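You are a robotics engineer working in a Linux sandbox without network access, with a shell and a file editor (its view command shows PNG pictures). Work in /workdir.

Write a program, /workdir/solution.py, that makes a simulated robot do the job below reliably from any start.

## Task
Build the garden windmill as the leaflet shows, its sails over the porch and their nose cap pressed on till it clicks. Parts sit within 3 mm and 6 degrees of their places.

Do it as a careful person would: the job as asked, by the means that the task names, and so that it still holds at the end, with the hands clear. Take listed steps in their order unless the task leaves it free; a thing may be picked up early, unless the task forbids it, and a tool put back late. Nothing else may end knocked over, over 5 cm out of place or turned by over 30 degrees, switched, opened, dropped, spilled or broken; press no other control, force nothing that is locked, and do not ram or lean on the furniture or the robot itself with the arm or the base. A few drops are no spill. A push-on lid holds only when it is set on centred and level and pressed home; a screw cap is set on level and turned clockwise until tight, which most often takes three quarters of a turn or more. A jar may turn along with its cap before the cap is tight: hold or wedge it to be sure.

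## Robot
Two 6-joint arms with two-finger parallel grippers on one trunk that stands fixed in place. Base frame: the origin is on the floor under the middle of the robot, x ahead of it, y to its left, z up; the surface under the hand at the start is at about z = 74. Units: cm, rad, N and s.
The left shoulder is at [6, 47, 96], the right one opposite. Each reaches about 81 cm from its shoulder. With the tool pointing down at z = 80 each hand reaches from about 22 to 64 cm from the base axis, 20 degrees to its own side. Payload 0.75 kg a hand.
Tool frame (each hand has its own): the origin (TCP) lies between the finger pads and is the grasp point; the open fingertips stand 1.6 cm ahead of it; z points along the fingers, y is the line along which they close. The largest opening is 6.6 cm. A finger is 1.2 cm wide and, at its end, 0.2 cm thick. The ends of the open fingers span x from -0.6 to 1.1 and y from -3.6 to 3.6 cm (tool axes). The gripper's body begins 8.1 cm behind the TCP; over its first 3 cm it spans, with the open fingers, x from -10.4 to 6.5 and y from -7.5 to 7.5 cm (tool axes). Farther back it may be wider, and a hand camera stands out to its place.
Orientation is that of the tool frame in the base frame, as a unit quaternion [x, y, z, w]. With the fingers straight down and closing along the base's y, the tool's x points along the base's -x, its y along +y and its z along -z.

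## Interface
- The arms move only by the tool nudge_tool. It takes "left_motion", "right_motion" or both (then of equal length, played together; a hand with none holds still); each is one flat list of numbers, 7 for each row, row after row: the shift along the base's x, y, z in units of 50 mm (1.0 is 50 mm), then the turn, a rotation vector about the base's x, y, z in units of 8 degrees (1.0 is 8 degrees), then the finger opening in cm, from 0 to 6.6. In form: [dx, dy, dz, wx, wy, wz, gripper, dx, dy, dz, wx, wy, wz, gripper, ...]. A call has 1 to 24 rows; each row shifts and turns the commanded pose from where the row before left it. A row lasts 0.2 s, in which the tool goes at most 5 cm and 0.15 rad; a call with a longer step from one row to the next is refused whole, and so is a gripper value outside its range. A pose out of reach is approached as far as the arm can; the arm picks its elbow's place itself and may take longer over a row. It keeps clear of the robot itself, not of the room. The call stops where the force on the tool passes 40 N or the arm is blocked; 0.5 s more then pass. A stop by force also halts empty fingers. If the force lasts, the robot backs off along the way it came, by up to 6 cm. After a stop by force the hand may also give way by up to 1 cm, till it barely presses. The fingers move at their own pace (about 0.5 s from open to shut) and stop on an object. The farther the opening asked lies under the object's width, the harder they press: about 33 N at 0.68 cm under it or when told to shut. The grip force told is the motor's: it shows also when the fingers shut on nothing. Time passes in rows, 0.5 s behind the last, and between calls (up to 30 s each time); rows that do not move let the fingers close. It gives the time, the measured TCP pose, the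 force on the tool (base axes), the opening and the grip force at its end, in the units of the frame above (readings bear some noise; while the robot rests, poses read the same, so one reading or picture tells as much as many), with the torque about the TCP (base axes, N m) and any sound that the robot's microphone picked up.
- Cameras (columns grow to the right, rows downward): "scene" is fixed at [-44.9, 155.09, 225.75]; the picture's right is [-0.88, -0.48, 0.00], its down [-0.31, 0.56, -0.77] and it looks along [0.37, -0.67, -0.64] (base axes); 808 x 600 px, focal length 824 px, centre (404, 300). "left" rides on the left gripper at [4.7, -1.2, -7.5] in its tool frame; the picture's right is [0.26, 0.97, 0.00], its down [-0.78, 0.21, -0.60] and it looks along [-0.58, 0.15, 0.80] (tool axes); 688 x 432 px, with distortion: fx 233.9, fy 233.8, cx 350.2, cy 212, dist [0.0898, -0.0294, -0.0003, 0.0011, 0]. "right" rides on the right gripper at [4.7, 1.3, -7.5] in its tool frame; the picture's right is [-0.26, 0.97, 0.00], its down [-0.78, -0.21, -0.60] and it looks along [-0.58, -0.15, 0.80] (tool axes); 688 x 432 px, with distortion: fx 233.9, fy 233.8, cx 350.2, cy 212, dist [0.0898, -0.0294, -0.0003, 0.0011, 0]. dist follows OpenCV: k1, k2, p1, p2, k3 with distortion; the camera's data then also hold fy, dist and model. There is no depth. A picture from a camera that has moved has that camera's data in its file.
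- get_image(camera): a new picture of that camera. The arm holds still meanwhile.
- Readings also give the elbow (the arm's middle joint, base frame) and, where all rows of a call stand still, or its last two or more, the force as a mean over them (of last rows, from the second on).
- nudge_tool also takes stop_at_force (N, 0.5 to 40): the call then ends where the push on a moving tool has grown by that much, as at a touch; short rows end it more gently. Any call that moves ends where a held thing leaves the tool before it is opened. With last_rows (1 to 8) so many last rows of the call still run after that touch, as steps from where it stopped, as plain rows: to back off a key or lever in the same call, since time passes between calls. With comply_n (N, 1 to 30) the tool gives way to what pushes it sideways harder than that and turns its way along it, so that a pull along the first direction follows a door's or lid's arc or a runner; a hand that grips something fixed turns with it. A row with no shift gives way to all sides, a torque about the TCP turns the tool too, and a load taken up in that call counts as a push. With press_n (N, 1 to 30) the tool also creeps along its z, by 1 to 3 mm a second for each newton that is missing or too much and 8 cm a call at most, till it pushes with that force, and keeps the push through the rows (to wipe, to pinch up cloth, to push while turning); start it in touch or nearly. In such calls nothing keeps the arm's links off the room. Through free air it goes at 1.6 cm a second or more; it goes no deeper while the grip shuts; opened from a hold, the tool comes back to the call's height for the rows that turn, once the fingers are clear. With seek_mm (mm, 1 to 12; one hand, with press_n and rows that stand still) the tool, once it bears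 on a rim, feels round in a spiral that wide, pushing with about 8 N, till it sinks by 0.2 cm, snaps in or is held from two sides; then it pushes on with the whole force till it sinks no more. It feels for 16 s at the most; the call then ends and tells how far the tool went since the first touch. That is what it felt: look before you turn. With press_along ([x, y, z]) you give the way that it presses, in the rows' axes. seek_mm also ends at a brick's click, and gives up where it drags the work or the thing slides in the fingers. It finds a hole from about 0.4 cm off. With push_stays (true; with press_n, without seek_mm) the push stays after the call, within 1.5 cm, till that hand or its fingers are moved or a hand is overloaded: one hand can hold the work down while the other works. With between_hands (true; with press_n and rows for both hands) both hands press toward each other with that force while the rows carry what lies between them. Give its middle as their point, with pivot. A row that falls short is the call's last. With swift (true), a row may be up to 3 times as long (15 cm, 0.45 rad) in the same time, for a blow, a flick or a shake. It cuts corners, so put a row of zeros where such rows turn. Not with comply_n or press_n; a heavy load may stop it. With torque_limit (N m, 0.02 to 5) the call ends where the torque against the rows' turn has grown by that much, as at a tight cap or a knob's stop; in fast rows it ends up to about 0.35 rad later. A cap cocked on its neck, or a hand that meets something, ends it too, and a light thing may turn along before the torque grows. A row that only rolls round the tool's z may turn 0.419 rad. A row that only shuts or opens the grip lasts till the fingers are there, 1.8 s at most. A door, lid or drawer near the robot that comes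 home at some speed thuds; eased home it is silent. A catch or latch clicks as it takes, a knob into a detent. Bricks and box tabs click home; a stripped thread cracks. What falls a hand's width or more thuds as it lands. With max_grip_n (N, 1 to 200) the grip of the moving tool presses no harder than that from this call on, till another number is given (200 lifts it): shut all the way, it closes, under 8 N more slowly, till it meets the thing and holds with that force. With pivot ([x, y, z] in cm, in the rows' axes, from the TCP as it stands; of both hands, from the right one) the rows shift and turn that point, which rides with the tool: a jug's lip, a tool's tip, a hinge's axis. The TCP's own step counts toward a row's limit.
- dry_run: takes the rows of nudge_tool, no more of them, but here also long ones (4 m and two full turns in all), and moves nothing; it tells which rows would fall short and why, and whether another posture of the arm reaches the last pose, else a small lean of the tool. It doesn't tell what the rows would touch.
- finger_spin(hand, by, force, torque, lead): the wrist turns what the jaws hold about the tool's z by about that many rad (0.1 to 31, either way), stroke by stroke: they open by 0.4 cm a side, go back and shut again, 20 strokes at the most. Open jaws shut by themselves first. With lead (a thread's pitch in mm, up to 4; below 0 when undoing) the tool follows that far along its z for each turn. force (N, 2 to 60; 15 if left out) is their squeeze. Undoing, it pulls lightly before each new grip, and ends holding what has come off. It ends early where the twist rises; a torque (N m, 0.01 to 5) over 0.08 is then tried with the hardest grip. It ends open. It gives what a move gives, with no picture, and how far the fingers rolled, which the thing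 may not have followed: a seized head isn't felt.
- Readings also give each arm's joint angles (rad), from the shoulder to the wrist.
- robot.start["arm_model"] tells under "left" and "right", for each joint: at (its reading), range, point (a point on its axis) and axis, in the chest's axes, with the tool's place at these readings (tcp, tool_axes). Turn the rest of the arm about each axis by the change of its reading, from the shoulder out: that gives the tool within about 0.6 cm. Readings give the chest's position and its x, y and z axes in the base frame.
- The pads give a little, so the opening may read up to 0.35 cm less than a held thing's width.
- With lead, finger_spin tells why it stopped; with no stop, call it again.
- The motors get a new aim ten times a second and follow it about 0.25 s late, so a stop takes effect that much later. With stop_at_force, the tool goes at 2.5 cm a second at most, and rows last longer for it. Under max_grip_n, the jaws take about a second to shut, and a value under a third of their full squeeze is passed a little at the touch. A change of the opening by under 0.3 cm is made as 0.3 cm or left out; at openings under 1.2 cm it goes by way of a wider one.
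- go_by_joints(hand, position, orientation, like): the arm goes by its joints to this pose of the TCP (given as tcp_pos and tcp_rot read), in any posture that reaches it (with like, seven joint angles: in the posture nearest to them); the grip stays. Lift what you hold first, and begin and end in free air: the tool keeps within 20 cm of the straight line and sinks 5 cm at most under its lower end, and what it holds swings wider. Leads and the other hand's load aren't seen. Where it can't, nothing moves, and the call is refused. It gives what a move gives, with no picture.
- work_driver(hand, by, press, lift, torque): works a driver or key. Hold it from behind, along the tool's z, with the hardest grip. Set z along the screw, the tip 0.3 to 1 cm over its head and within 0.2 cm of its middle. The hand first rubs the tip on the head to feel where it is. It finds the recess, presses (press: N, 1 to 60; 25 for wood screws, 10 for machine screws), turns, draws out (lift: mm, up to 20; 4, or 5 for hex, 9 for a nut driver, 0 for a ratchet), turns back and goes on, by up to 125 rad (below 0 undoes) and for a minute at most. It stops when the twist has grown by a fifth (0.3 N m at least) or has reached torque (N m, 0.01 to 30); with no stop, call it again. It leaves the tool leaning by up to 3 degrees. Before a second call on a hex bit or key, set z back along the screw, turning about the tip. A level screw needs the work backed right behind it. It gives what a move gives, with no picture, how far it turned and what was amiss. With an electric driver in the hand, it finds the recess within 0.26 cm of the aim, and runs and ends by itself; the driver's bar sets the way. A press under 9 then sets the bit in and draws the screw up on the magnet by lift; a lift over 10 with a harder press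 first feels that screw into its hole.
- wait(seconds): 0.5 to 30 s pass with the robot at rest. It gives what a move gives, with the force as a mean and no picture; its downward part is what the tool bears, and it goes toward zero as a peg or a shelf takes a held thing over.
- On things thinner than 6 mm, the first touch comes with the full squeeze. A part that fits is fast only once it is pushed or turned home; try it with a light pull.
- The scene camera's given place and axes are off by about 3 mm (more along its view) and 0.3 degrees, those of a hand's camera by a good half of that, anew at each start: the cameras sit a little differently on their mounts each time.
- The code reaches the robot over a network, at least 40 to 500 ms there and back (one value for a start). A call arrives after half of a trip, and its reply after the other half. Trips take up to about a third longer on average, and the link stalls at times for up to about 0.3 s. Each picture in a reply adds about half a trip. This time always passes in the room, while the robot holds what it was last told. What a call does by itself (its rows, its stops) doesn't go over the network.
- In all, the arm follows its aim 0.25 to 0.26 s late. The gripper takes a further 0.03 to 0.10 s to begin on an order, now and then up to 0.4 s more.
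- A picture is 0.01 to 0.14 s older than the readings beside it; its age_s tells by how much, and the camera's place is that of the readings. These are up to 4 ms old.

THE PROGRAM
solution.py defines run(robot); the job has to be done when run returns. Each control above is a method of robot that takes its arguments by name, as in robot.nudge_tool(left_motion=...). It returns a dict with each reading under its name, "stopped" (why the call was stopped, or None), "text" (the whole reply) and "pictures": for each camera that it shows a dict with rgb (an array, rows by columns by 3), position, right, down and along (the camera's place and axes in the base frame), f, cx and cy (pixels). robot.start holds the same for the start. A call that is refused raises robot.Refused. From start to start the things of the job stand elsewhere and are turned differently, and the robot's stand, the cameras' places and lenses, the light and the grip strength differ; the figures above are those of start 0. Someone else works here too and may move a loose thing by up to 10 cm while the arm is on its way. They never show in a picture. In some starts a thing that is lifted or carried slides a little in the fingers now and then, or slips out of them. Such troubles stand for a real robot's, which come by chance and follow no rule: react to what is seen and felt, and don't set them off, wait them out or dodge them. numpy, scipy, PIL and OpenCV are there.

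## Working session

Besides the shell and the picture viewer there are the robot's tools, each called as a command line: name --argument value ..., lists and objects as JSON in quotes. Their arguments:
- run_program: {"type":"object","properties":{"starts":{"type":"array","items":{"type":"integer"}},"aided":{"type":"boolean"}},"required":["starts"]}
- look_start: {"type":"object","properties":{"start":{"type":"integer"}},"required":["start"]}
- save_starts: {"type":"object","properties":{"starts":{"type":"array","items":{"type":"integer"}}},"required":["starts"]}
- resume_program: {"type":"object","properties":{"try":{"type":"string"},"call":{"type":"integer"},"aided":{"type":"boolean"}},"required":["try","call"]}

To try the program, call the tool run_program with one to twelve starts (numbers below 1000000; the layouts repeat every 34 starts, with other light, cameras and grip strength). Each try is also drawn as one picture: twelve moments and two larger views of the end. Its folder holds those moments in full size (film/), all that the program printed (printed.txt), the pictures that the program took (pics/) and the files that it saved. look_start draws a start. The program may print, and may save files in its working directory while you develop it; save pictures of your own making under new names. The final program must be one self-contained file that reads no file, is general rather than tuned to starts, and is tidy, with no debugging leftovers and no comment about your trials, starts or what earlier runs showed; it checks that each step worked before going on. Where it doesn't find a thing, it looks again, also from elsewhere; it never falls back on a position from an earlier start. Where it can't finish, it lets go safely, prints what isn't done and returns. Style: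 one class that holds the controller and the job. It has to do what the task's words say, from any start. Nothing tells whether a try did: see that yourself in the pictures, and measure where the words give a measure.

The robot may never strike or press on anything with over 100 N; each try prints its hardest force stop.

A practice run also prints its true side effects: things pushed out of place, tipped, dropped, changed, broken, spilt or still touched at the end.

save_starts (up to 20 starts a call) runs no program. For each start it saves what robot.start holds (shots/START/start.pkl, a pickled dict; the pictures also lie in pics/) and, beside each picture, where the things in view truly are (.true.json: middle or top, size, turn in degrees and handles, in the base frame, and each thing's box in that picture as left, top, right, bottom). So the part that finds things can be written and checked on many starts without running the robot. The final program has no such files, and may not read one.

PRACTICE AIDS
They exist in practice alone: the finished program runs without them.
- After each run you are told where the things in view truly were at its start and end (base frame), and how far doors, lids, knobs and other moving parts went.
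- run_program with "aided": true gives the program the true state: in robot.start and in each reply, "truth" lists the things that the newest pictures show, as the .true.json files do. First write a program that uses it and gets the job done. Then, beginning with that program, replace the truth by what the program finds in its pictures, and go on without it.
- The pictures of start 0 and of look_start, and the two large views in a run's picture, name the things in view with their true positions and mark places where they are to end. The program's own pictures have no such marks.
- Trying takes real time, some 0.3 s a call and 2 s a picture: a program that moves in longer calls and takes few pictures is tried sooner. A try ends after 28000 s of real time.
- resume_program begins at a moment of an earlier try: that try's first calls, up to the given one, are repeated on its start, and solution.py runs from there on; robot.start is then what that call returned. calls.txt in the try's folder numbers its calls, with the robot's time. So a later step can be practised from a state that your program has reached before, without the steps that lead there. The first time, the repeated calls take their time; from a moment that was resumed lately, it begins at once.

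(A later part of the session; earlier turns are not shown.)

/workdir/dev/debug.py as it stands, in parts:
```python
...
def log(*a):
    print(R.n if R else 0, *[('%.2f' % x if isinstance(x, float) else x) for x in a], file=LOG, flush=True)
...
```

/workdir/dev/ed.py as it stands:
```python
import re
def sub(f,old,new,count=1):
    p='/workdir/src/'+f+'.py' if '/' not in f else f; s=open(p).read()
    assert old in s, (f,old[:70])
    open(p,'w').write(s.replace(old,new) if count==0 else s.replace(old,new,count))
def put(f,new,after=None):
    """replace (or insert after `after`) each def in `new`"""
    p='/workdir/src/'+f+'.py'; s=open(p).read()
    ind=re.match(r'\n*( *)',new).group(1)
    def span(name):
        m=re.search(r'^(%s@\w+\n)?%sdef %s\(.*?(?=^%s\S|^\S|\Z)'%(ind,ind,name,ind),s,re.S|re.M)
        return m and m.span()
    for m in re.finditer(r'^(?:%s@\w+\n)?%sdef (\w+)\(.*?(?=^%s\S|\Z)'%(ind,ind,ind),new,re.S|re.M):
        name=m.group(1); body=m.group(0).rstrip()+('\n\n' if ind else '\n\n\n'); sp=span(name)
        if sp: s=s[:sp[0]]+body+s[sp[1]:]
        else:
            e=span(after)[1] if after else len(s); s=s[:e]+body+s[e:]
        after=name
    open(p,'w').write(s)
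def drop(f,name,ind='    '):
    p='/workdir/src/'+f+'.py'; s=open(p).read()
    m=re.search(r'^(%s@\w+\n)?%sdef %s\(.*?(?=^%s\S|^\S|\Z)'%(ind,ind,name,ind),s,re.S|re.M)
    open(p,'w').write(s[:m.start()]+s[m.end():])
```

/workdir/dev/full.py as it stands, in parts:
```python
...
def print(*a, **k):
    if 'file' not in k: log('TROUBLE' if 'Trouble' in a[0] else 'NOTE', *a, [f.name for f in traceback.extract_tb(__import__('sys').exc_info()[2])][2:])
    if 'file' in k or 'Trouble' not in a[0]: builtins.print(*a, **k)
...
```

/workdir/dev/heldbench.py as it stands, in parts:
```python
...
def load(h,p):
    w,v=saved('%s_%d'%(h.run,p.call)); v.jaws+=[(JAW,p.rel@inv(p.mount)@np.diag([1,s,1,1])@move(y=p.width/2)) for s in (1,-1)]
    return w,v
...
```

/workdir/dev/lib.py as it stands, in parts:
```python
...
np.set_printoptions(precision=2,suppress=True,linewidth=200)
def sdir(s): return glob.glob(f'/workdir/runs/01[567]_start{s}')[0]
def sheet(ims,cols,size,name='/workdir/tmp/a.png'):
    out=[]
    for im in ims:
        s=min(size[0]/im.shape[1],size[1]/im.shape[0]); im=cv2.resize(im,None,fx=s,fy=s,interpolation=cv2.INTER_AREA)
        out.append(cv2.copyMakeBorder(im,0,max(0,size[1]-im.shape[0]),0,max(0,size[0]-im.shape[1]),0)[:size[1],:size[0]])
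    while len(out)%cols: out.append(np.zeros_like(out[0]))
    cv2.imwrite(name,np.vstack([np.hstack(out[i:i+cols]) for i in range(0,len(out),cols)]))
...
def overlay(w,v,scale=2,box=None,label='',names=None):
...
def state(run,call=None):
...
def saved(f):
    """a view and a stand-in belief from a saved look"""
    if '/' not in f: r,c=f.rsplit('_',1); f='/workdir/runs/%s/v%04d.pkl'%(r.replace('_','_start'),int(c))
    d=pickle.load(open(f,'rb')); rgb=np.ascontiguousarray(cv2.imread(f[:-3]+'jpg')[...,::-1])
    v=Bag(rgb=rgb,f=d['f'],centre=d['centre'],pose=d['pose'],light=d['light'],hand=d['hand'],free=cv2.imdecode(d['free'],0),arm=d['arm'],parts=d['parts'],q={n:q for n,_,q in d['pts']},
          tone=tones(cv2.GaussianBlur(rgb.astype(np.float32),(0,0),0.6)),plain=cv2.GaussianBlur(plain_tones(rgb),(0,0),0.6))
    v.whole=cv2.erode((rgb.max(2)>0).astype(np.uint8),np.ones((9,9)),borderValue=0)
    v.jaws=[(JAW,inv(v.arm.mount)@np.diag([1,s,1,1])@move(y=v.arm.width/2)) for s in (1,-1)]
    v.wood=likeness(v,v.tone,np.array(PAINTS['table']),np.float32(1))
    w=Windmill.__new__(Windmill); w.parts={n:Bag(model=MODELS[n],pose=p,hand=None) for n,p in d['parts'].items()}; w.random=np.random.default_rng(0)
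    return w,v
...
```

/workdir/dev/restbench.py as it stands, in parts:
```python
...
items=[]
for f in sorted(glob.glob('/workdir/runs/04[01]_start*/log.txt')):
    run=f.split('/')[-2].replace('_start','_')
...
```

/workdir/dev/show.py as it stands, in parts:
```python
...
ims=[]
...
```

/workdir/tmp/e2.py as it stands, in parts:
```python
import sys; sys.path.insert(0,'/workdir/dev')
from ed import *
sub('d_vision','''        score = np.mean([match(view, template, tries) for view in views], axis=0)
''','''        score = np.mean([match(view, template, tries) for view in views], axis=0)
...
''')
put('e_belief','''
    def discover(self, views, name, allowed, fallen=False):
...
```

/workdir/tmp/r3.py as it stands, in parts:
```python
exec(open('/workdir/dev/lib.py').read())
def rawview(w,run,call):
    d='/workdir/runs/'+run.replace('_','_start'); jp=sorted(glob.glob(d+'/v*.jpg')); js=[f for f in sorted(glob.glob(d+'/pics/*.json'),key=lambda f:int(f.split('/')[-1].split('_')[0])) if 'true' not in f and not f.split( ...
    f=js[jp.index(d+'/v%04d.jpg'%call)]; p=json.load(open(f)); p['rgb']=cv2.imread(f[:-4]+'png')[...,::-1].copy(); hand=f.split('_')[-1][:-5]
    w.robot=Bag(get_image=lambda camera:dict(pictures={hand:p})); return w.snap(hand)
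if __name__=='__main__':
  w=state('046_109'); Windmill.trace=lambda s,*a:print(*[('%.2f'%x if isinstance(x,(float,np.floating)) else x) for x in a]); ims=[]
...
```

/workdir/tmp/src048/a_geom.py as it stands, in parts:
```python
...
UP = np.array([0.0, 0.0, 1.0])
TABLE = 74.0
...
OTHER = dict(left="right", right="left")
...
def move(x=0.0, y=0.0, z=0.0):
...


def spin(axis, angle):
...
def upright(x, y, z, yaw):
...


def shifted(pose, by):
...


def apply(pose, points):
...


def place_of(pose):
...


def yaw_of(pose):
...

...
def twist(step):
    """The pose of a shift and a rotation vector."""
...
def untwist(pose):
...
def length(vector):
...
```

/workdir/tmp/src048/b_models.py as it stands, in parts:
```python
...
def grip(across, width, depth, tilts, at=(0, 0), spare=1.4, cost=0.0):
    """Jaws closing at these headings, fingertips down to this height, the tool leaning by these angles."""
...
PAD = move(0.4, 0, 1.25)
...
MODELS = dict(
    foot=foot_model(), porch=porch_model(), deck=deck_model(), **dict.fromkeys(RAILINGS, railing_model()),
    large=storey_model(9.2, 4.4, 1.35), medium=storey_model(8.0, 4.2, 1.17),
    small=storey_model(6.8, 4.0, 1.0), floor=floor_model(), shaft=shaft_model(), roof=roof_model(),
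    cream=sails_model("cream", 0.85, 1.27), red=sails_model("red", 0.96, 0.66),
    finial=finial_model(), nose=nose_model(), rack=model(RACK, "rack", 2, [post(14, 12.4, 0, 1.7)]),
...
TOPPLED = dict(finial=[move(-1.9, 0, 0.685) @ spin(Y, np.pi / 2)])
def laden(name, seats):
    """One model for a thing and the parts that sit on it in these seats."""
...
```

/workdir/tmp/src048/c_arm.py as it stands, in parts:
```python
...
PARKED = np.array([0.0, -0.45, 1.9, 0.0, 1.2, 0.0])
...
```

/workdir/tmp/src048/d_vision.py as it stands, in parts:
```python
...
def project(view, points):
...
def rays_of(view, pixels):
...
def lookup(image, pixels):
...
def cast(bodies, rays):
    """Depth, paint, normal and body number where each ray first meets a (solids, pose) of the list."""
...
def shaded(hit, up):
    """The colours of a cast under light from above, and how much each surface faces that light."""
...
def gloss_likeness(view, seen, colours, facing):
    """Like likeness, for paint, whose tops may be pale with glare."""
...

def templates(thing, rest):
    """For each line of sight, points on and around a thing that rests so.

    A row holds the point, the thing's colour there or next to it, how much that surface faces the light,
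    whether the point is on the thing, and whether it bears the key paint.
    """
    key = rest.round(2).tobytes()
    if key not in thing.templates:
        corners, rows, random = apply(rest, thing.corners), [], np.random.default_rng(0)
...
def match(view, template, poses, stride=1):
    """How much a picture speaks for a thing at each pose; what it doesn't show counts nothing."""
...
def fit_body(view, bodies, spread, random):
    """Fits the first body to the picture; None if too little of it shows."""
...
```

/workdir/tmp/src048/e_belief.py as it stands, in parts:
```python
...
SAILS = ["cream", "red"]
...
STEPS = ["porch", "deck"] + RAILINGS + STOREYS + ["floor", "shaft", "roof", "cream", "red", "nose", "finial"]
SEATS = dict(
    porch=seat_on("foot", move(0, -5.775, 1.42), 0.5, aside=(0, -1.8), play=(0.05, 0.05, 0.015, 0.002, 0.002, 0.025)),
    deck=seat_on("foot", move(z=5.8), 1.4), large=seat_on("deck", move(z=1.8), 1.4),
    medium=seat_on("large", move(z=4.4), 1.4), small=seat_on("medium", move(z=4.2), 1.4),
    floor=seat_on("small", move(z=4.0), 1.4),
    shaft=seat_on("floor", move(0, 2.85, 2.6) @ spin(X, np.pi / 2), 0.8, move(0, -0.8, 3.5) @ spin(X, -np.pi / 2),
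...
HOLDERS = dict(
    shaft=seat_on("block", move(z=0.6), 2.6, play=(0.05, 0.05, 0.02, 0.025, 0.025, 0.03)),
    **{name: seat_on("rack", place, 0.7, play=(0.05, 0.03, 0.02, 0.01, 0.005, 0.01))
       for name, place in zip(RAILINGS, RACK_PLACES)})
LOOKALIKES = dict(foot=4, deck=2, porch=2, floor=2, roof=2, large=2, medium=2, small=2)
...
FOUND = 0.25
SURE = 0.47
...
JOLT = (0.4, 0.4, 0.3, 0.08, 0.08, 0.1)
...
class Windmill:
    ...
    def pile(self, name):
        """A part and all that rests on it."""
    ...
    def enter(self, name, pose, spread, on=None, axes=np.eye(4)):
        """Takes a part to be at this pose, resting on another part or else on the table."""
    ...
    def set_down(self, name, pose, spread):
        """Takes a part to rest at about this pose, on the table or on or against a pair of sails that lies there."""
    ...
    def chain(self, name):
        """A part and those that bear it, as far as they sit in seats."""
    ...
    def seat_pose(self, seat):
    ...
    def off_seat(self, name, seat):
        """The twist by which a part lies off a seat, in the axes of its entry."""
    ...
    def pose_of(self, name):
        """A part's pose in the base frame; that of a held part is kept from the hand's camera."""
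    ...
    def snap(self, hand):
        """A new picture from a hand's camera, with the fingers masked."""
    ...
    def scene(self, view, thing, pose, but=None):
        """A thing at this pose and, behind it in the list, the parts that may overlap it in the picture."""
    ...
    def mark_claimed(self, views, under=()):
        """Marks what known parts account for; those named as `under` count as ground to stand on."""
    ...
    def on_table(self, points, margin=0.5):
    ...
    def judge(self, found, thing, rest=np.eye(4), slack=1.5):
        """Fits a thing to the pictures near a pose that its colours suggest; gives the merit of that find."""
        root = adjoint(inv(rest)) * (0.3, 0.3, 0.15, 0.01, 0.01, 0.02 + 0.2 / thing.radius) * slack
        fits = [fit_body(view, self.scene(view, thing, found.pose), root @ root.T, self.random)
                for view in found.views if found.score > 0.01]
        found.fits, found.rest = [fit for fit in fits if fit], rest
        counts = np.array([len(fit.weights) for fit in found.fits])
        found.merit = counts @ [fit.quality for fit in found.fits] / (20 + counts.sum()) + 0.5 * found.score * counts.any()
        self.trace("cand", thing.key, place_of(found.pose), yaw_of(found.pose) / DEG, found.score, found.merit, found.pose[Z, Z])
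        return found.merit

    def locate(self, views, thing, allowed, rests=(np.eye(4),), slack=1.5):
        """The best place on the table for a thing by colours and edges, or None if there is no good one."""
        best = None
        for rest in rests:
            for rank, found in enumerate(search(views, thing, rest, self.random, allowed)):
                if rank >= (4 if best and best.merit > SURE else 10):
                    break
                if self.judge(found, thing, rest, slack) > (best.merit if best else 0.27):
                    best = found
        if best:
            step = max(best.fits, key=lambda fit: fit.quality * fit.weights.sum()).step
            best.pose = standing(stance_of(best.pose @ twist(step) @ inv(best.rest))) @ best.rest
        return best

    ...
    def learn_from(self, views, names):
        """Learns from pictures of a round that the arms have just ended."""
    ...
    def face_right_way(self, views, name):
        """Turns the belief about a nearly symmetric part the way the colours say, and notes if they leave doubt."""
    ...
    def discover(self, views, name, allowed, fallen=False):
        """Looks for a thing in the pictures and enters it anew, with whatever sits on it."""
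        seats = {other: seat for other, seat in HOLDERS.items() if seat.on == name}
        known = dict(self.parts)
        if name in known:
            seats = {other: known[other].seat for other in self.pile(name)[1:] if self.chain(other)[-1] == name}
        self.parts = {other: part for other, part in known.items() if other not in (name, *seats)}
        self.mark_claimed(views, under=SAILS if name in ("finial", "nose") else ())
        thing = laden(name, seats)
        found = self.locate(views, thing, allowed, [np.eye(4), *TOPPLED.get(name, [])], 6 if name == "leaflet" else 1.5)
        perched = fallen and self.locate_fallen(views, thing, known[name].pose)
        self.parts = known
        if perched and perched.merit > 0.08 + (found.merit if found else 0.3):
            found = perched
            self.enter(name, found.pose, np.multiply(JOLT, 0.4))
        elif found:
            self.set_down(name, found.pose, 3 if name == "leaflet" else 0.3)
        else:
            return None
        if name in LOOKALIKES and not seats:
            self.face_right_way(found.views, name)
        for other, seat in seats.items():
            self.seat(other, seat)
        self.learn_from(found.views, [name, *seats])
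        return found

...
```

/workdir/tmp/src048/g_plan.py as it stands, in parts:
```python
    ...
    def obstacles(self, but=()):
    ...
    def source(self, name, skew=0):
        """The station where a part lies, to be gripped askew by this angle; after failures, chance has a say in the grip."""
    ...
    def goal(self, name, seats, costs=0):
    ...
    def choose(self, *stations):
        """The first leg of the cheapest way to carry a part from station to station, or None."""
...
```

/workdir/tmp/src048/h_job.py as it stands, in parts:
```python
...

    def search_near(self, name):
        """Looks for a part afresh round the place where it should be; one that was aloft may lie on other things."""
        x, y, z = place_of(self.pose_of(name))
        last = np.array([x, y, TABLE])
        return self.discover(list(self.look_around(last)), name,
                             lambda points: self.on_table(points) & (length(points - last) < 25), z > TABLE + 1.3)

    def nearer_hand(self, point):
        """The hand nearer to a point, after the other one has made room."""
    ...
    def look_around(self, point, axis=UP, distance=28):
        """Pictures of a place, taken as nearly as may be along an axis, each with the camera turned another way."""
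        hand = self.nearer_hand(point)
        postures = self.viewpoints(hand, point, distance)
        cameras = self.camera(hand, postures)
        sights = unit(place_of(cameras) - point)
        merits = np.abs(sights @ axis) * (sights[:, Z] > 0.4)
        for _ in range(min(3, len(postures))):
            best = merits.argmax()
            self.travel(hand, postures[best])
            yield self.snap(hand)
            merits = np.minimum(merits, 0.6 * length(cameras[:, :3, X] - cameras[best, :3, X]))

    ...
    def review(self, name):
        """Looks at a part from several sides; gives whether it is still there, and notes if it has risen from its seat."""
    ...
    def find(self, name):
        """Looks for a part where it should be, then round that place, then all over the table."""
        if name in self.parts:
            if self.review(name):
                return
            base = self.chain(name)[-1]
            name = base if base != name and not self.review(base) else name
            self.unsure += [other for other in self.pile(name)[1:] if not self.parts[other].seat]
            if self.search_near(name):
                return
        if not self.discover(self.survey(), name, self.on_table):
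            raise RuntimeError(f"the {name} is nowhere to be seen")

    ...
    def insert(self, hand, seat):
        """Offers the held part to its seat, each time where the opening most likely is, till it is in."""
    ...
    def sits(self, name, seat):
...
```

```bash
cd /workdir && cat > tmp/e3.py <<'EOF'
import sys; sys.path.insert(0,'/workdir/dev')
from ed import *
put('d_vision','''
def relief(obstacles, point):
    """The heights of the table and of what stands on it round a point, as a picture from far above."""
    chart = Bag(pose=move(*point[:2], 1000) @ spin(X, np.pi), f=3000, centre=np.array([90, 90]))
    pixels = np.argwhere(np.ones((180, 180)))[:, ::-1]
    depth = cast([(solids, inv(chart.pose) @ pose) for solids, pose in obstacles], rays_of(chart, pixels)).depth
    chart.heights = np.maximum(1000 - depth, TABLE).reshape(180, 180).astype(np.float32)
    return chart


def tumbled(thing, poses, chart, scale, random):
    """The poses stirred at random, then put at heights at which the thing may lie on that relief."""
    poses = poses @ twist(random.normal(size=(len(poses), 6)) * scale * (2, 2, 1, 0.3, 0.3, 0.3))
    poses = poses[poses[:, Z, Z] > 0.75]
    points = apply(poses, thing.bulk.points)
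    sunk = np.percentile(lookup(chart.heights, project(chart, apply(inv(chart.pose), points))) - points[..., Z], 96, axis=1)
    return shifted(poses, np.outer(sunk - np.clip(sunk, -1.6, 0.2), UP))


def search_fallen(views, thing, last, chart, random):
    """A likely pose, by its colours, of a thing that has fallen from `last` onto a relief."""
    poses = np.array([upright(*place_of(last), yaw_of(last))] * 10)
    for scale in np.geomspace(1, 0.05, 10):
        poses = np.vstack([poses[1:2], tumbled(thing, np.repeat(poses, 30, axis=0), chart, scale, random)])[int(scale == 1):]
        score = sum(match(view, templates(thing, np.eye(4)), poses) for view in views)
        poses = poses[np.argsort(0.01 * length(place_of(poses - last)[:, :2]) - score)[:10]]
    return poses[0]
''',after='search')
put('e_belief','''
    def locate_fallen(self, views, name, last):
        """The best pose for a part that has fallen from `last`: in its seat, or on other things, maybe at a slant."""
        thing, chart, finds = MODELS[name], relief(self.obstacles(), place_of(last)), []
        for view in views:
            pixels = np.argwhere(np.ones_like(view.free[::2, ::2]))[:, ::-1] * 2
            hit = cast([(part.model, inv(view.pose) @ part.pose) for part in self.parts.values()], rays_of(view, pixels))
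            like = gloss_likeness(view, view.tone[::2, ::2].reshape(-1, 3), *shaded(hit, view.pose[Z, :3]))
            view.ground, view.unclaimed = cv2.resize(like.reshape(view.free[::2, ::2].shape), view.free.shape[::-1]), view.free
        guesses = [search_fallen(views, thing, last, chart, self.random) for _ in range(5)]
        guesses += [self.seat_pose(SEATS[name]), last] * 2
        for pose in [*guesses, *tumbled(thing, np.repeat(guesses, 6, axis=0), chart, 0.35, self.random)]:
            spread = np.diag(np.square(JOLT))
            for k in self.random.permutation(len(views)):
                fit = fit_body(views[k], self.scene(views[k], thing, pose), spread, self.random)
                if fit and fit.quality > FOUND:
                    pose, spread = pose @ twist(fit.step), inv(inv(spread) + 0.002 * fit.information)
            finds.append(Bag(pose=pose, views=views, score=np.mean([match(view, templates(thing, np.eye(4)), pose[None]) for view in views])))
            self.judge(finds[-1], thing, slack=0.5)
        return finds
''')
sub('e_belief','''                for view in found.views if found.score > 0.01]''','''                for view in found.views]''')
sub('e_belief','''                if self.judge(found, thing, rest, slack) > (best''','''                if found.score > 0.01 and self.judge(found, thing, rest, slack) > (best''')
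EOF
python tmp/e3.py; sed -n '/^def rays_of/,/^def on_level/p;/^def lookup/,/^def blank/p' src/d_vision.py | head -14
cat > dev/fall.py <<'EOF'
exec(open('/workdir/dev/lib.py').read())
import re
def rawview(w,run,call):
    d='/workdir/runs/'+run.replace('_','_start'); jp=sorted(glob.glob(d+'/v*.jpg')); js=[f for f in sorted(glob.glob(d+'/pics/*.json'),key=lambda f:int(f.split('/')[-1].split('_')[0])) if 'true' not in f and not f.split('/')[-1].startswith('000')]
    f=js[jp.index(d+'/v%04d.jpg'%call)]; p=json.load(open(f)); p['rgb']=cv2.imread(f[:-4]+'png')[...,::-1].copy(); hand=f.split('_')[-1][:-5]
    w.robot=Bag(get_image=lambda camera:dict(pictures={hand:p})); return w.snap(hand)
def cases(runs):
    for d in sorted(sum([glob.glob('/workdir/runs/%s*'%r.replace('_','_start')) for r in runs],[])):
        L=open(d+'/log.txt').read().split('\n'); run=d.split('/')[-1].replace('start','')
        for i,l in enumerate(L):
            m=re.match(r'(\d+) DROP (\w+)',l) or re.match(r'(\d+) TROUBLE Trouble with the (\w+): .*left the tool',l)
            if not m or m[2]=='foot': continue
            call,name=int(m[1]),m[2]; rev=next(x for x in L[i:] if ' review ' in x); rc=int(rev.split()[0])
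            shots=[int(f[-8:-4]) for f in sorted(glob.glob(d+'/v*.jpg'))]; first=[c for c in shots if call<c<=rc]
            if int(rev.split()[-1])>0: continue
            st=max(int(f[-8:-4]) for f in glob.glob(d+'/state*') if int(f[-8:-4])<=call); w=state(run,st)
            v=pickle.load(open(d+'/v%04d.pkl'%rc,'rb'))
            for n,p in v['parts'].items(): w.parts[n].pose=p
            for k in ('base','offsets','mount','sway','joints','width'): setattr(w.arms[v['hand']],k,getattr(v['arm'],k))
            w.arms[OTHER[v['hand']]].joints=PARKED
            yield run,name,w,first,[c for c in shots if c>rc][:3]
if __name__=='__main__':
  ims=[]
  for run,name,w,first,later in cases(sys.argv[1:]):
    views=[rawview(w,run,c) for c in first[-int(os.environ.get('F',1)):]+later]; t=time.time(); last=w.pose_of(name); part=w.parts.pop(name)
    F=w.locate_fallen(views,name,last); w.parts[name]=part
    F=F if isinstance(F,list) else [F]
    for f in F: f.sup=sum(map(support,f.fits))
    F.sort(key=lambda f:-f.sup); f=F[0]; part.pose=f.pose; same=[length(untwist(inv(f.pose)@g.pose)*(1,1,1,4,4,4))<.4 for g in F]
    g=next((g for g,s in zip(F,same) if not s),f)
    print(run,name,'%.0fs'%(time.time()-t),w.off_seat(name,SEATS[name]),'sup %.0f merit %.2f score %.2f hits %d | next sup %.0f merit %.2f'%(f.sup,f.merit,f.score,sum(same),g.sup,g.merit),[round(x.quality*100) for x in f.fits],flush=True)
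    for v in views[:2]:
        c=project(v,apply(inv(v.pose)@f.pose,[MODELS[name].middle]))[0].astype(int); c=np.clip(c,130,(688-130,432-130)); ims.append(overlay(w,v,1.15,[*(c-130),*(c+130)],run[4:]+name,names=[name]))
  sheet(ims,6,(300,300))
EOF
python dev/fall.py 048 046_109
```

```text
def rays_of(view, pixels):
    return np.c_[(pixels - view.centre) / view.f, np.ones(len(pixels))]


def on_level(view, pixels, height):
def lookup(image, pixels):
    flat = np.clip(pixels, -9, 9999).astype(np.float32).reshape(len(pixels), -1, 2)
    return cv2.remap(image, flat, None, cv2.INTER_LINEAR).reshape(pixels.shape[:-1] + image.shape[2:])


def blank_out(view, mask, corners, margin):
046_109 deck 23s [-0.03 -0.53  1.07  0.23 -0.   -0.02] sup 462 merit 0.65 score 0.22 hits 36 | next sup 397 merit 0.61 [55, 58, 52, 53]
048_118 deck 23s [-0.43 -0.02  1.09 -0.   -0.23 -0.01] sup 489 merit 0.69 score 0.28 hits 48 | next sup 19 merit 0.19 [57, 56, 56, 56]
048_118 large 13s [ 0.02 -0.03 -0.01 -0.    0.    0.01] sup 220 merit 0.77 score 0.34 hits 47 | next sup 76 merit 0.51 [64, 65, 63, 54]
048_119 medium 12s [-0.07  0.04  0.06 -0.   -0.    0.03] sup 148 merit 0.68 score 0.17 hits 57 | next sup 77 merit 0.50 [57, 59, 53, 72]
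048_122 deck 16s [23.89 13.63 -5.79  0.    0.    1.06] sup 543 merit 0.75 score 0.28 hits 29 | next sup 473 merit 0.72 [64, 61, 62, 60]
048_122 large 6s [35.3  29.55 -7.68 -0.   -0.    0.75] sup 159 merit 0.65 score 0.09 hits 44 | next sup 23 merit 0.22 [67, 63, 57, 57]
048_122 medium 11s [-0.01  0.    0.    0.   -0.   -0.  ] sup 181 merit 0.77 score 0.22 hits 58 | next sup 53 merit 0.43 [62, 68, 65, 75]
048_123 deck 19s [21.78 14.45 -5.78  0.01 -0.    0.19] sup 458 merit 0.69 score 0.24 hits 21 | next sup 385 merit 0.65 [64, 55, 55, 57]
048_123 medium 11s [-0.05  0.44  1.04 -0.26 -0.    0.02] sup 182 merit 0.73 score 0.17 hits 52 | next sup 22 merit 0.13 [64, 66, 54, 77]
048_123 roof 6s [-0.03 -0.09  0.34  0.09  0.05 -0.02] sup 39 merit 0.58 score 0.09 hits 14 | next sup 30 merit 0.53 [60, 34]
048_124 deck 20s [-0.04 -0.04  0.06  0.    0.   -0.01] sup 634 merit 0.79 score 0.33 hits 56 | next sup 565 merit 0.75 [60, 65, 65, 64]
048_125 deck 21s [ 0.02 -0.02  0.04 -0.    0.    0.  ] sup 560 merit 0.70 score 0.24 hits 28 | next sup 483 merit 0.67 [59, 62, 61, 56]
048_125 large 6s [19.7  43.41 -7.59 -0.    0.   -2.81] sup 142 merit 0.60 score 0.07 hits 38 | next sup 96 merit 0.50 [66, 58, 56, 45]
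048_125 small 9s [-0.02  0.07  0.69 -0.01  0.2  -0.01] sup 154 merit 0.69 score 0.07 hits 58 | next sup 121 merit 0.63 [63, 60, 92, 71]
048_126 floor 7s [-69.2  -19.07  -4.09  -0.01  -0.02  -2.47] sup 166 merit 0.56 score 0.10 hits 45 | next sup 46 merit 0.24 [48, 51, 61, 48]
048_126 small 8s [ 0.08 -0.04 -0.01  0.01  0.    0.  ] sup 78 merit 0.65 score 0.08 hits 26 | next sup 61 merit 0.59 [60, 72, 93, 47]
048_132 floor 7s [-0.03  0.02 -0.08 -0.01  0.   -0.  ] sup 72 merit 0.52 score 0.07 hits 56 | next sup 70 merit 0.50 [51]
048_135 roof 7s [-0.33  0.28  0.96 -0.16 -0.14  0.02] sup 52 merit 0.60 score 0.11 hits 27 | next sup 35 merit 0.46 [60, 52]
048_143 small 10s [-0.02 -0.04 -0.03 -0.02 -0.   -0.04] sup 100 merit 0.64 score 0.11 hits 37 | next sup 58 merit 0.48 [55, 58, 51, 70]
048_143 roof 7s [ 0.12  0.6   0.91 -0.18  0.12 -0.12] sup 30 merit 0.56 score 0.10 hits 10 | next sup 28 merit 0.54 [58]
048_155 deck 19s [ 0.03  0.05  0.07 -0.   -0.    0.01] sup 614 merit 0.77 score 0.30 hits 61 | next sup 41 merit 0.14 [65, 65, 60, 60]
048_155 medium 6s [  9.27  35.52 -11.85   0.     0.     2.12] sup 132 merit 0.65 score 0.11 hits 35 | next sup 3 merit -0.03 [68, 59, 57, 57]
048_155 floor 8s [ 0.11 -0.4   1.18  0.39  0.19 -0.06] sup 72 merit 0.55 score 0.03 hits 31 | next sup 64 merit 0.50 [56]
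```

View /workdir/tmp/a.png

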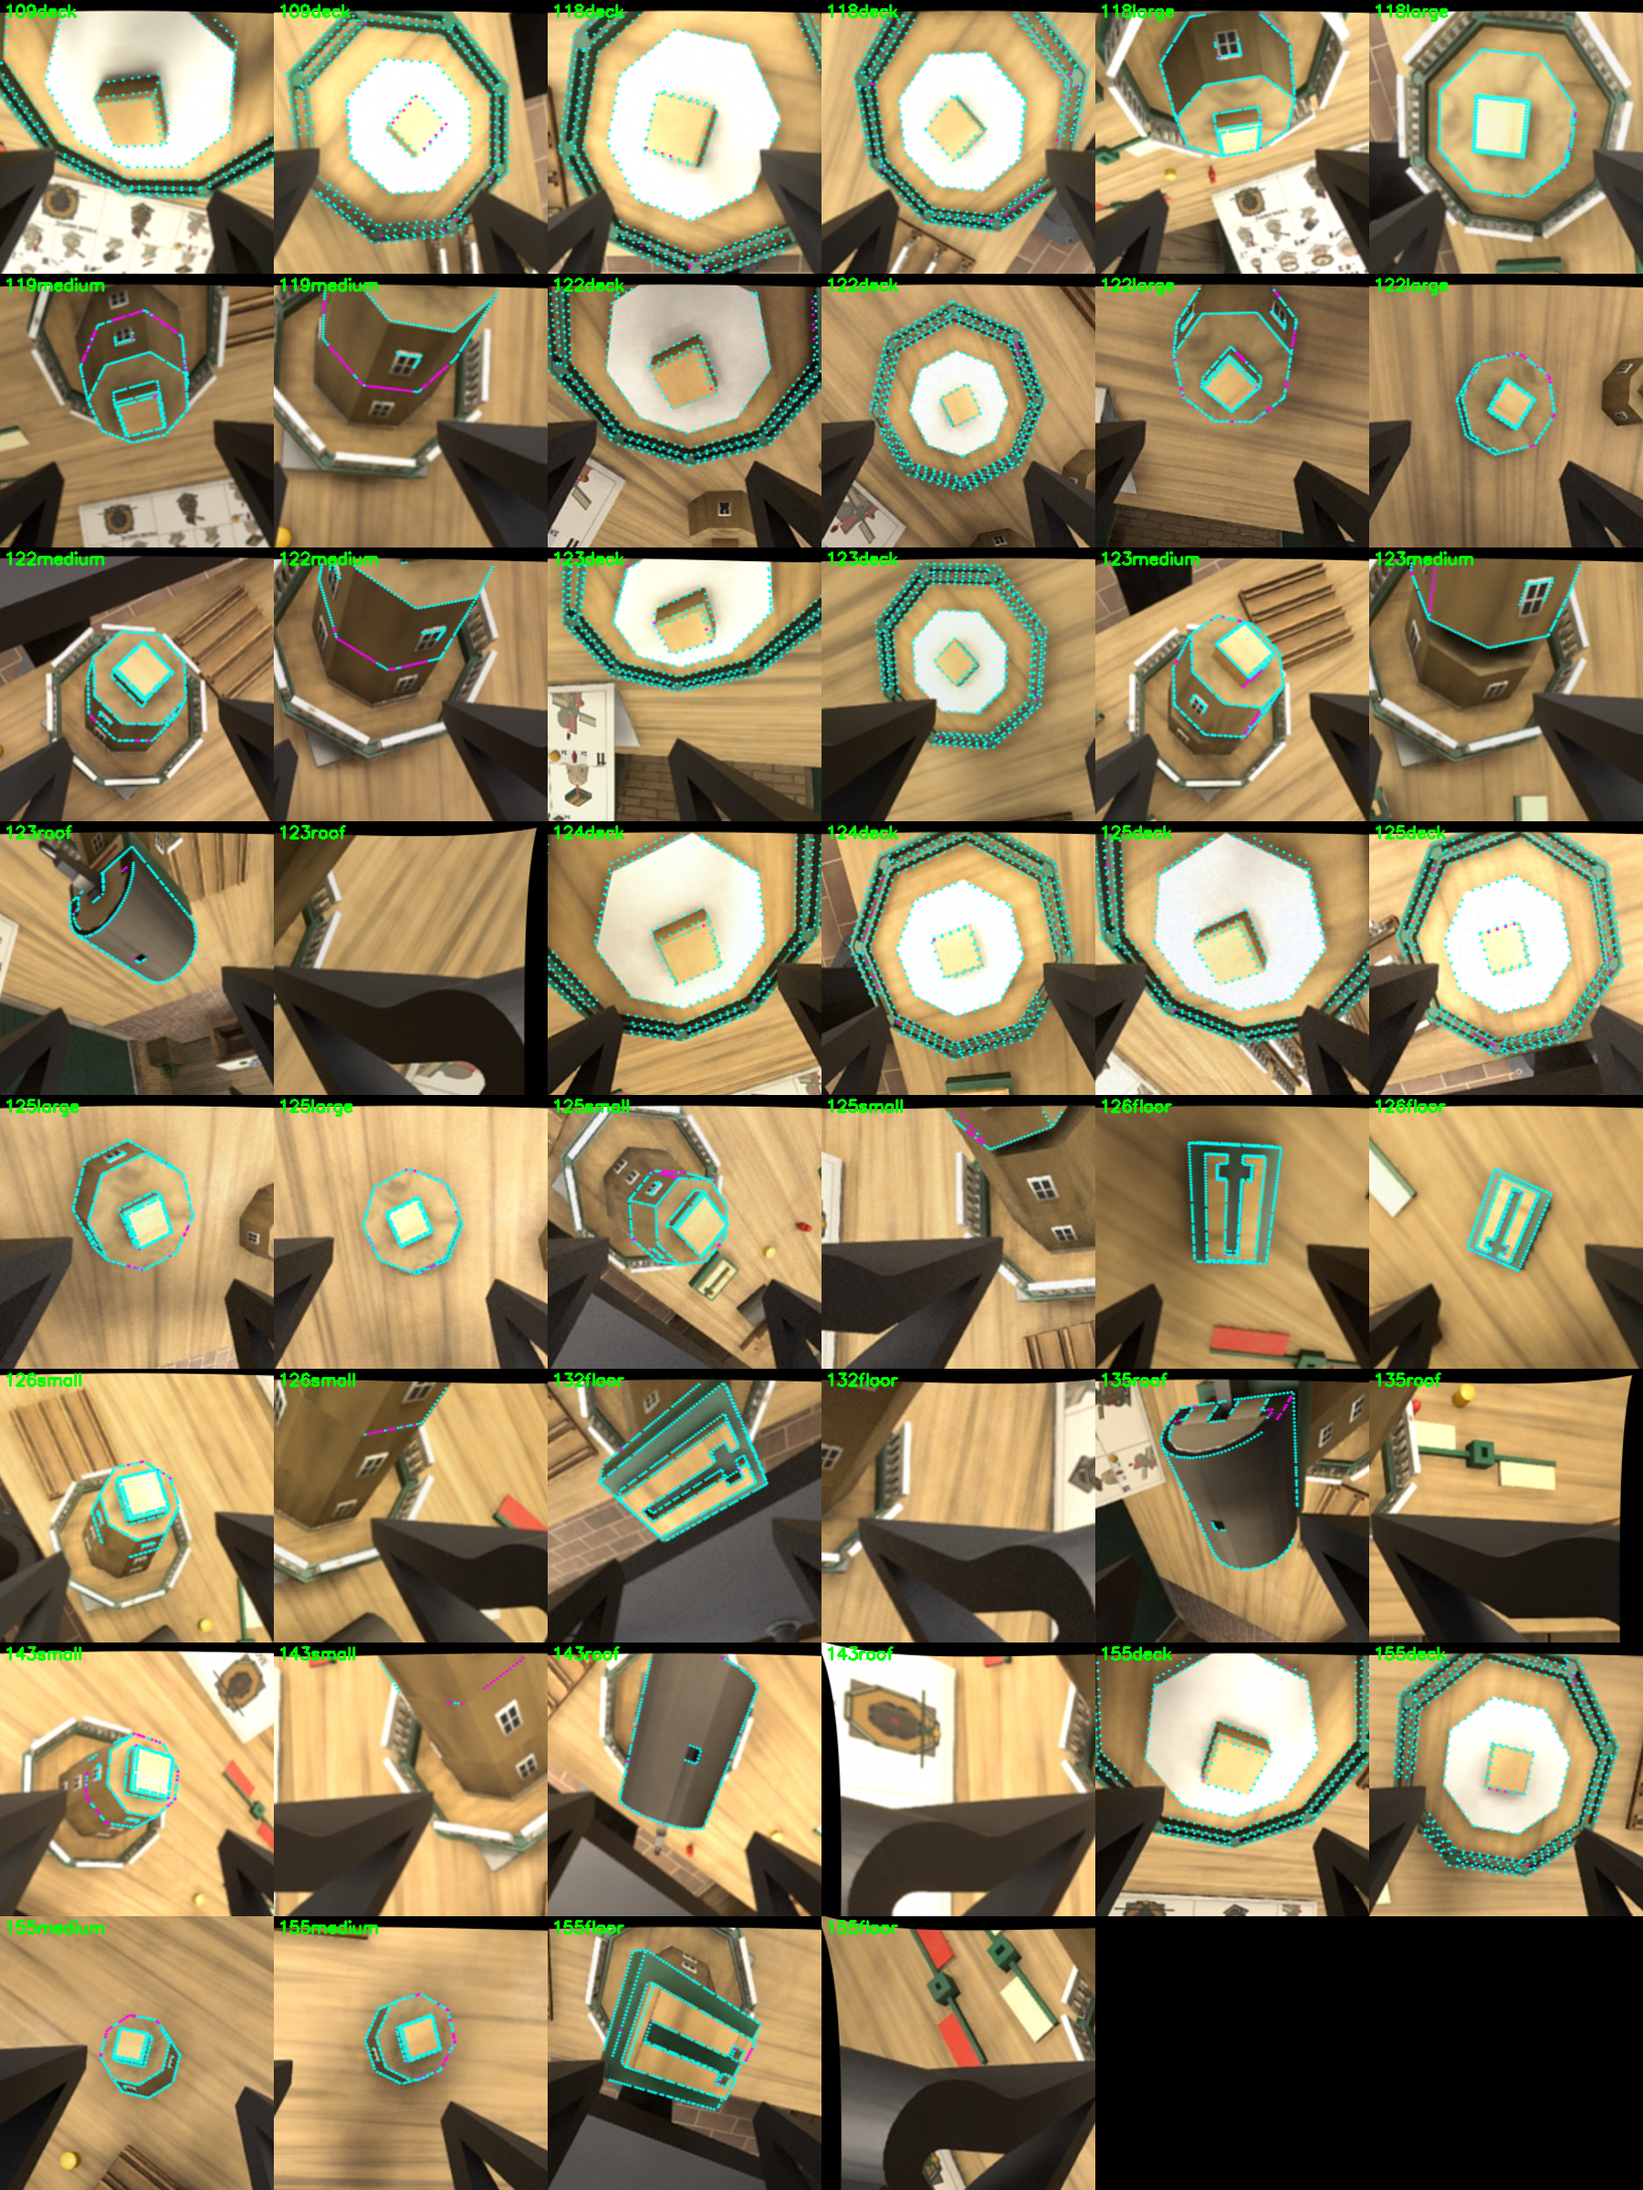

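```bash
cd /workdir && cat > tmp/e4.py <<'EOF'
import sys; sys.path.insert(0,'/workdir/dev')
from ed import *
put('d_vision','''
def all_pixels(rows, columns):
    return np.argwhere(np.ones((rows, columns)))[:, ::-1]


def as_expected(view, bodies):
    """From 0 to 1 at each pixel: how well the picture agrees with these (solids, pose) on the table."""
    tone = view.tone[::2, ::2]
    hit = cast([(solids, inv(view.pose) @ pose) for solids, pose in bodies], rays_of(view, 2 * all_pixels(*tone.shape[:2])))
    like = gloss_likeness(view, tone.reshape(-1, 3), *shaded(hit, view.pose[Z, :3]))
    return cv2.resize(like.reshape(tone.shape[:2]), view.free.shape[::-1])


def relief(obstacles, point):
    """The heights of the table and of what stands on it round a point, as a picture from far above."""
    chart = Bag(pose=move(*point[:2], 1000) @ spin(X, np.pi), f=3000, centre=np.array([90, 90]))
    hit = cast([(solids, inv(chart.pose) @ pose) for solids, pose in obstacles], rays_of(chart, all_pixels(180, 180)))
    chart.heights = np.maximum(1000 - hit.depth, TABLE).reshape(180, 180).astype(np.float32)
    return chart


def sunk_in(chart, thing, poses):
    """How deep a thing at each pose is sunk into a relief, but for a few points that may be at an opening."""
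    points = apply(poses, thing.bulk.points)
    return np.percentile(lookup(chart.heights, project(chart, apply(inv(chart.pose), points))) - points[..., Z], 96, axis=-1)


def tumbled(thing, poses, chart, scale, random):
    """The poses stirred at random, then put at heights at which the thing may lie on that relief."""
    poses = poses @ twist(random.normal(size=(len(poses), 6)) * scale * (2, 2, 1, 0.3, 0.3, 0.3))
    poses = poses[poses[:, Z, Z] > 0.75]
    sunk = sunk_in(chart, thing, poses)
    return shifted(poses, np.outer(sunk - np.clip(sunk, -1.6, 0.2), UP))


def search_fallen(views, thing, last, chart, random):
    """A likely pose, by its colours, of a thing that has fallen from `last` onto a relief."""
    poses = np.array([upright(*place_of(last), yaw_of(last))] * 10)
    for scale in np.geomspace(1, 0.05, 10):
        poses = tumbled(thing, np.repeat(poses, 30, axis=0), chart, scale, random)
        score = sum(match(view, templates(thing), poses) for view in views)
        poses = poses[np.argsort(0.01 * length(place_of(poses - last)[:, :2]) - score)[:10]]
    return poses[0]
''',after='search')
sub('d_vision','def templates(thing, rest):','def templates(thing, rest=np.eye(4)):')
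put('e_belief','''
    def locate_fallen(self, views, thing, last, home):
        """The best pose for a thing that has fallen from `last`: home in its seat, or on other things and maybe aslant."""
        chart, finds = relief(self.obstacles(), place_of(last)), []
        bodies = [(part.model, part.pose) for part in self.parts.values()]
        for view in views:
            view.ground, view.unclaimed = as_expected(view, bodies), view.free
        guesses = [search_fallen(views, thing, last, chart, self.random) for _ in range(5)] + [home, last] * 2
        for pose in [*guesses, *tumbled(thing, np.repeat(guesses, 6, axis=0), chart, 0.35, self.random)]:
            spread = np.diag(np.square(JOLT))
            for view in self.random.permutation(views):
                fit = fit_body(view, self.scene(view, thing, pose), spread, self.random)
                if fit and fit.quality > FOUND:
                    pose, spread = pose @ twist(fit.step), inv(inv(spread) + 0.002 * fit.information)
            found = Bag(pose=pose, views=views, score=np.mean([match(view, templates(thing), pose[None]) for view in views]))
            if found.score > 0.01 and sunk_in(chart, thing, pose) < 0.9 and self.judge(found, thing, slack=0.5) > SURE:
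                finds.append(found)
        return max(finds, key=lambda found: sum(map(support, found.fits)), default=None)

    def discover(self, views, name, allowed, fallen=False):
        """Looks for a thing in the pictures and enters it anew, with whatever sits on it."""
        seats = {other: seat for other, seat in HOLDERS.items() if seat.on == name}
        known = dict(self.parts)
        if name in known:
            seats = {other: known[other].seat for other in self.pile(name)[1:] if self.chain(other)[-1] == name}
        self.parts = {other: part for other, part in known.items() if other not in (name, *seats)}
        self.mark_claimed(views, under=SAILS if name in ("finial", "nose") else ())
        thing = laden(name, seats)
        found = self.locate(views, thing, allowed, [np.eye(4), *TOPPLED.get(name, [])], 6 if name == "leaflet" else 1.5)
        perched = fallen and self.locate_fallen(views, thing, known[name].pose, self.seat_pose(SEATS[name]))
        self.parts = known
        if perched and not (found and found.merit > perched.merit - 0.1):
            found = perched
            self.enter(name, found.pose, np.multiply(JOLT, 0.4), SEATS[name].on)
        elif found:
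            self.set_down(name, found.pose, 3 if name == "leaflet" else 0.3)
            if name in LOOKALIKES and not seats:
                self.face_right_way(found.views, name)
        if found:
            for other, seat in seats.items():
                self.seat(other, seat)
            self.learn_from(found.views, [name, *seats])
        return found
''')
sub('e_belief','''np.multiply(JOLT, 0.4), SEATS[name].on)''','''np.multiply(JOLT, 0.4))''')
put('h_job','''
    def search_near(self, name):
        """Looks for a part afresh round the place where it should be; one that was aloft may lie on other things."""
        x, y, z = place_of(self.pose_of(name))
        views = list(self.look_around(np.array([x, y, max(z - 5, TABLE)])))
        return self.discover(views, name, lambda points: self.on_table(points) & (length(points[..., :2] - (x, y)) < 25),
                             name in SEATS and z > TABLE + 1.3)
''')
sub('h_job','''            merits = np.minimum(merits, 0.6 * length(cameras[:, :3, X] - cameras[best, :3, X]))''',
'''            turned, aside = length(cameras[:, :3, X] - cameras[best, :3, X]), length(sights - sights[best])
            merits = np.min([merits, 0.6 * turned, 0.5 + 0.7 * aside], axis=0)''')
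sub('h_job','taken as nearly as may be along an axis, each with the camera turned another way.','taken nearly along an axis, each from another side and with the camera turned another way.')
sub('/workdir/dev/fall.py',open('/workdir/dev/fall.py').read().split("if __name__=='__main__':")[1],'''
  for run,name,w,first,later in cases(sys.argv[1:]):
    views=[rawview(w,run,c) for c in first[-2:]+later[:1]]; t=time.time()
    if w.pose_of(name)[Z,3]<81: continue
    f=w.discover(views,name,w.on_table,True); plan=w.choose(w.source(name),w.goal(name,[SEATS[name]]))
    print(run,name,'%.0fs'%(time.time()-t),w.off_seat(name,SEATS[name]),f and round(f.merit,2),plan and (plan.hand,round(plan.cost,2),plan.start),end=' ')
    if w.sits(name,SEATS[name]):
        n=dict(deck='large',floor='roof').get(name) or STEPS[STEPS.index(name)+1]; w.parts[n].pose=w.seat_pose(SEATS[n])@move(z=1.5); p=w.parts.pop(n)
        f=w.locate_fallen(views,MODELS[n],p.pose,w.seat_pose(SEATS[n])); print('NEG',n,f and f.merit,end='')
    print(flush=True)
''')
EOF
python tmp/e4.py; python dev/fall.py 048 046_109
```

```text
046_109 deck 17s [-0.   -0.54  1.07  0.23 -0.   -0.02] 0.64 ('left', np.float64(0.04), np.int64(2)) 
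048_118 deck 19s [-0.41 -0.04  1.07 -0.   -0.23 -0.01] 0.69 ('right', np.float64(0.12), np.int64(0)) 
048_118 large 10s [-0.03 -0.05  0.    0.    0.    0.01] 0.83 ('right', np.float64(0.05), np.int64(0)) NEG medium None
048_119 medium 10s [-0.06 -0.04  0.02 -0.01 -0.    0.03] 0.67 ('right', np.float64(0.15), np.int64(0)) NEG small None
048_122 medium 10s [-0.02 -0.    0.04  0.   -0.   -0.  ] 0.77 ('right', np.float64(0.07), np.int64(0)) NEG small None
048_123 deck 14s [21.72 14.51 -5.78  0.    0.   -2.96] 0.75 ('left', np.float64(0.69), np.int64(2)) 
048_123 medium 9s [-0.02  0.44  0.99 -0.26 -0.    0.02] 0.77 ('right', np.float64(0.1), np.int64(0)) 
048_123 roof 10s [-0.   -0.08  0.32  0.1   0.01 -0.02] 0.75 ('right', np.float64(0.12), np.int64(0)) 
048_124 deck 17s [ 0.01 -0.04  0.07 -0.    0.   -0.01] 0.76 ('right', np.float64(0.09), np.int64(0)) NEG large None
048_125 deck 18s [ 0.03  0.05  0.07 -0.    0.    0.01] 0.7 ('left', np.float64(0.08), np.int64(0)) NEG large None
048_125 small 8s [-0.02  0.02  0.64 -0.01  0.2  -0.01] 0.72 ('left', np.float64(0.13), np.int64(0)) 
048_126 small 8s [ 0.04 -0.13 -0.04 -0.   -0.   -0.01] 0.61 ('right', np.float64(0.05), np.int64(0)) NEG floor None
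048_132 floor 10s [-0.03  0.04 -0.06 -0.01 -0.   -0.  ] 0.56 ('right', np.float64(0.08), np.int64(0)) NEG roof None
048_135 roof 10s [-0.36  0.28  0.97 -0.15 -0.13  0.02] 0.69 ('right', np.float64(0.24), np.int64(0)) 
048_143 small 8s [-0.02 -0.04 -0.01 -0.01 -0.   -0.01] 0.56 ('left', np.float64(0.06), np.int64(0)) NEG floor None
048_143 roof 11s [ 0.1   0.65  0.91 -0.16  0.13 -0.12] 0.62 ('left', np.float64(0.7), np.int64(0)) 
048_155 deck 16s [ 0.04  0.03  0.07 -0.    0.    0.01] 0.76 ('left', np.float64(0.06), np.int64(0)) NEG large None
048_155 medium 5s [  9.32  35.5  -11.79   0.01   0.01  -2.59] 0.7 ('left', np.float64(0.07), np.int64(0)) 
048_155 floor 9s [ 0.13 -0.39  1.19  0.38  0.18 -0.06] 0.57 ('right', np.float64(0.37), np.int64(0)) 
```

```bash
cd /workdir && cat > tmp/e5.py <<'EOF'
import sys; sys.path.insert(0,'/workdir/dev')
from ed import *
put('e_belief','''
    def aloft(self, name):
        return name in SEATS and self.pose_of(name)[Z, 3] > TABLE + 1.3
''',after='mounted')
sub('h_job','''                             name in SEATS and z > TABLE + 1.3)''','''                             self.aloft(name))''')
sub('h_job','''            if self.review(name):
                return
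            base =''','''            dropped = self.aloft(name) and not self.parts[name].on
            if not dropped and self.review(name):
                return
            base =''')
EOF
python tmp/e5.py; cd dev; python show.py 048_124 4 1.6 220,100,500,330 780 783 786 795; cat > ../tmp/r4.py <<'EOF'
exec(open('/workdir/dev/lib.py').read())
n=0
for d in sorted(glob.glob('/workdir/runs/04[568]_start*')):
    cur=None; rows=[]
    def flush():
        global n; n+=bool(rows)
        if rows and (max(r[1][2] for r in rows)>0.25 or max(abs(r[1][4]) for r in rows)>0.08): print(d[-12:],cur,' '.join('%d:%.2f'%(c,t[2]) for c,t in rows[:8]), rows[-1][1])
    for f in sorted(glob.glob(d+'/v*.pkl')):
        v=pickle.load(open(f,'rb')); a=v['arm']
        if a.load and a.grip and a.load.startswith('rail'):
            tool=v['pose']@inv(a.mount); t=untwist(inv(tool@PAD)@v['parts'][a.load]@a.grip.pose@PAD)
            if a.load!=cur: flush(); cur,rows=a.load,[]
            rows.append((int(f[-8:-4]),t))
    flush()
print(n)
EOF
python ../tmp/r4.py
```

```text
/045_start95 railing 1 242:-0.07 245:-0.08 249:-0.08 252:-0.09 256:-0.09 258:-0.09 260:-0.10 [-0.03 -0.02 -0.1  -0.   -0.1  -0.  ]
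/045_start96 railing 7 328:-0.05 331:-0.04 334:0.39 339:0.40 343:0.39 346:0.39 [ 0.1   0.01  0.39  0.01 -0.01 -0.  ]
/045_start96 railing 5 441:0.04 443:0.05 446:0.42 451:0.45 454:0.43 457:0.44 460:0.44 463:0.44 [ 0.    0.02  0.44  0.02  0.01 -0.  ]
046_start106 railing 1 257:-0.00 259:-0.01 262:0.00 267:0.02 271:0.02 275:0.02 278:0.01 281:0.01 [0.2  0.03 0.22 0.02 0.   0.  ]
046_start111 railing 1 304:0.17 306:0.22 310:0.26 313:0.28 316:0.28 319:0.28 321:0.27 [0.18 0.01 0.27 0.01 0.   0.02]
046_start111 railing 3 420:0.02 423:0.02 427:0.40 432:0.41 436:0.40 439:0.40 442:0.39 445:0.40 [ 0.08 -0.    0.4   0.01  0.03  0.  ]
048_start119 railing 6 489:-0.14 491:-0.14 494:-0.11 499:-0.10 503:0.27 507:0.26 511:0.25 514:0.23 [-0.16  0.03  0.19  0.   -0.    0.01]
048_start119 railing 4 536:-0.04 538:-0.04 541:-0.02 546:0.27 550:0.08 554:0.11 558:0.25 561:0.05 [ 0.04 -0.    0.03  0.    0.    0.  ]
048_start119 railing 5 599:-0.05 601:-0.05 604:-0.01 609:0.01 613:0.04 617:0.37 621:0.41 624:0.40 [-0.04  0.02  0.25  0.03  0.05 -0.  ]
048_start122 railing 8 306:0.01 309:0.05 313:0.08 316:0.10 319:0.11 321:0.12 323:0.14 325:0.15 [-0.06 -0.01 -0.15  0.   -0.    0.  ]
048_start122 railing 7 423:0.02 425:0.02 428:0.05 433:0.27 437:0.25 441:0.23 445:0.23 448:0.09 [ 0.05 -0.    0.06  0.01  0.    0.  ]
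048_start132 railing 3 507:0.04 509:0.04 512:0.05 517:0.06 521:0.07 525:0.08 529:0.25 532:0.04 [-0.1   0.01  0.04  0.01  0.01 -0.  ]
048_start136 railing 5 629:-0.05 631:-0.04 634:0.01 639:0.07 643:0.09 647:0.11 651:0.03 654:0.04 [-0.05 -0.02  0.07  0.02  0.1  -0.01]
048_start155 railing 8 296:-0.03 299:-0.02 302:0.31 307:0.32 311:0.33 315:0.34 319:0.35 322:0.35 [-0.12 -0.01  0.34 -0.   -0.01 -0.  ]
280
```

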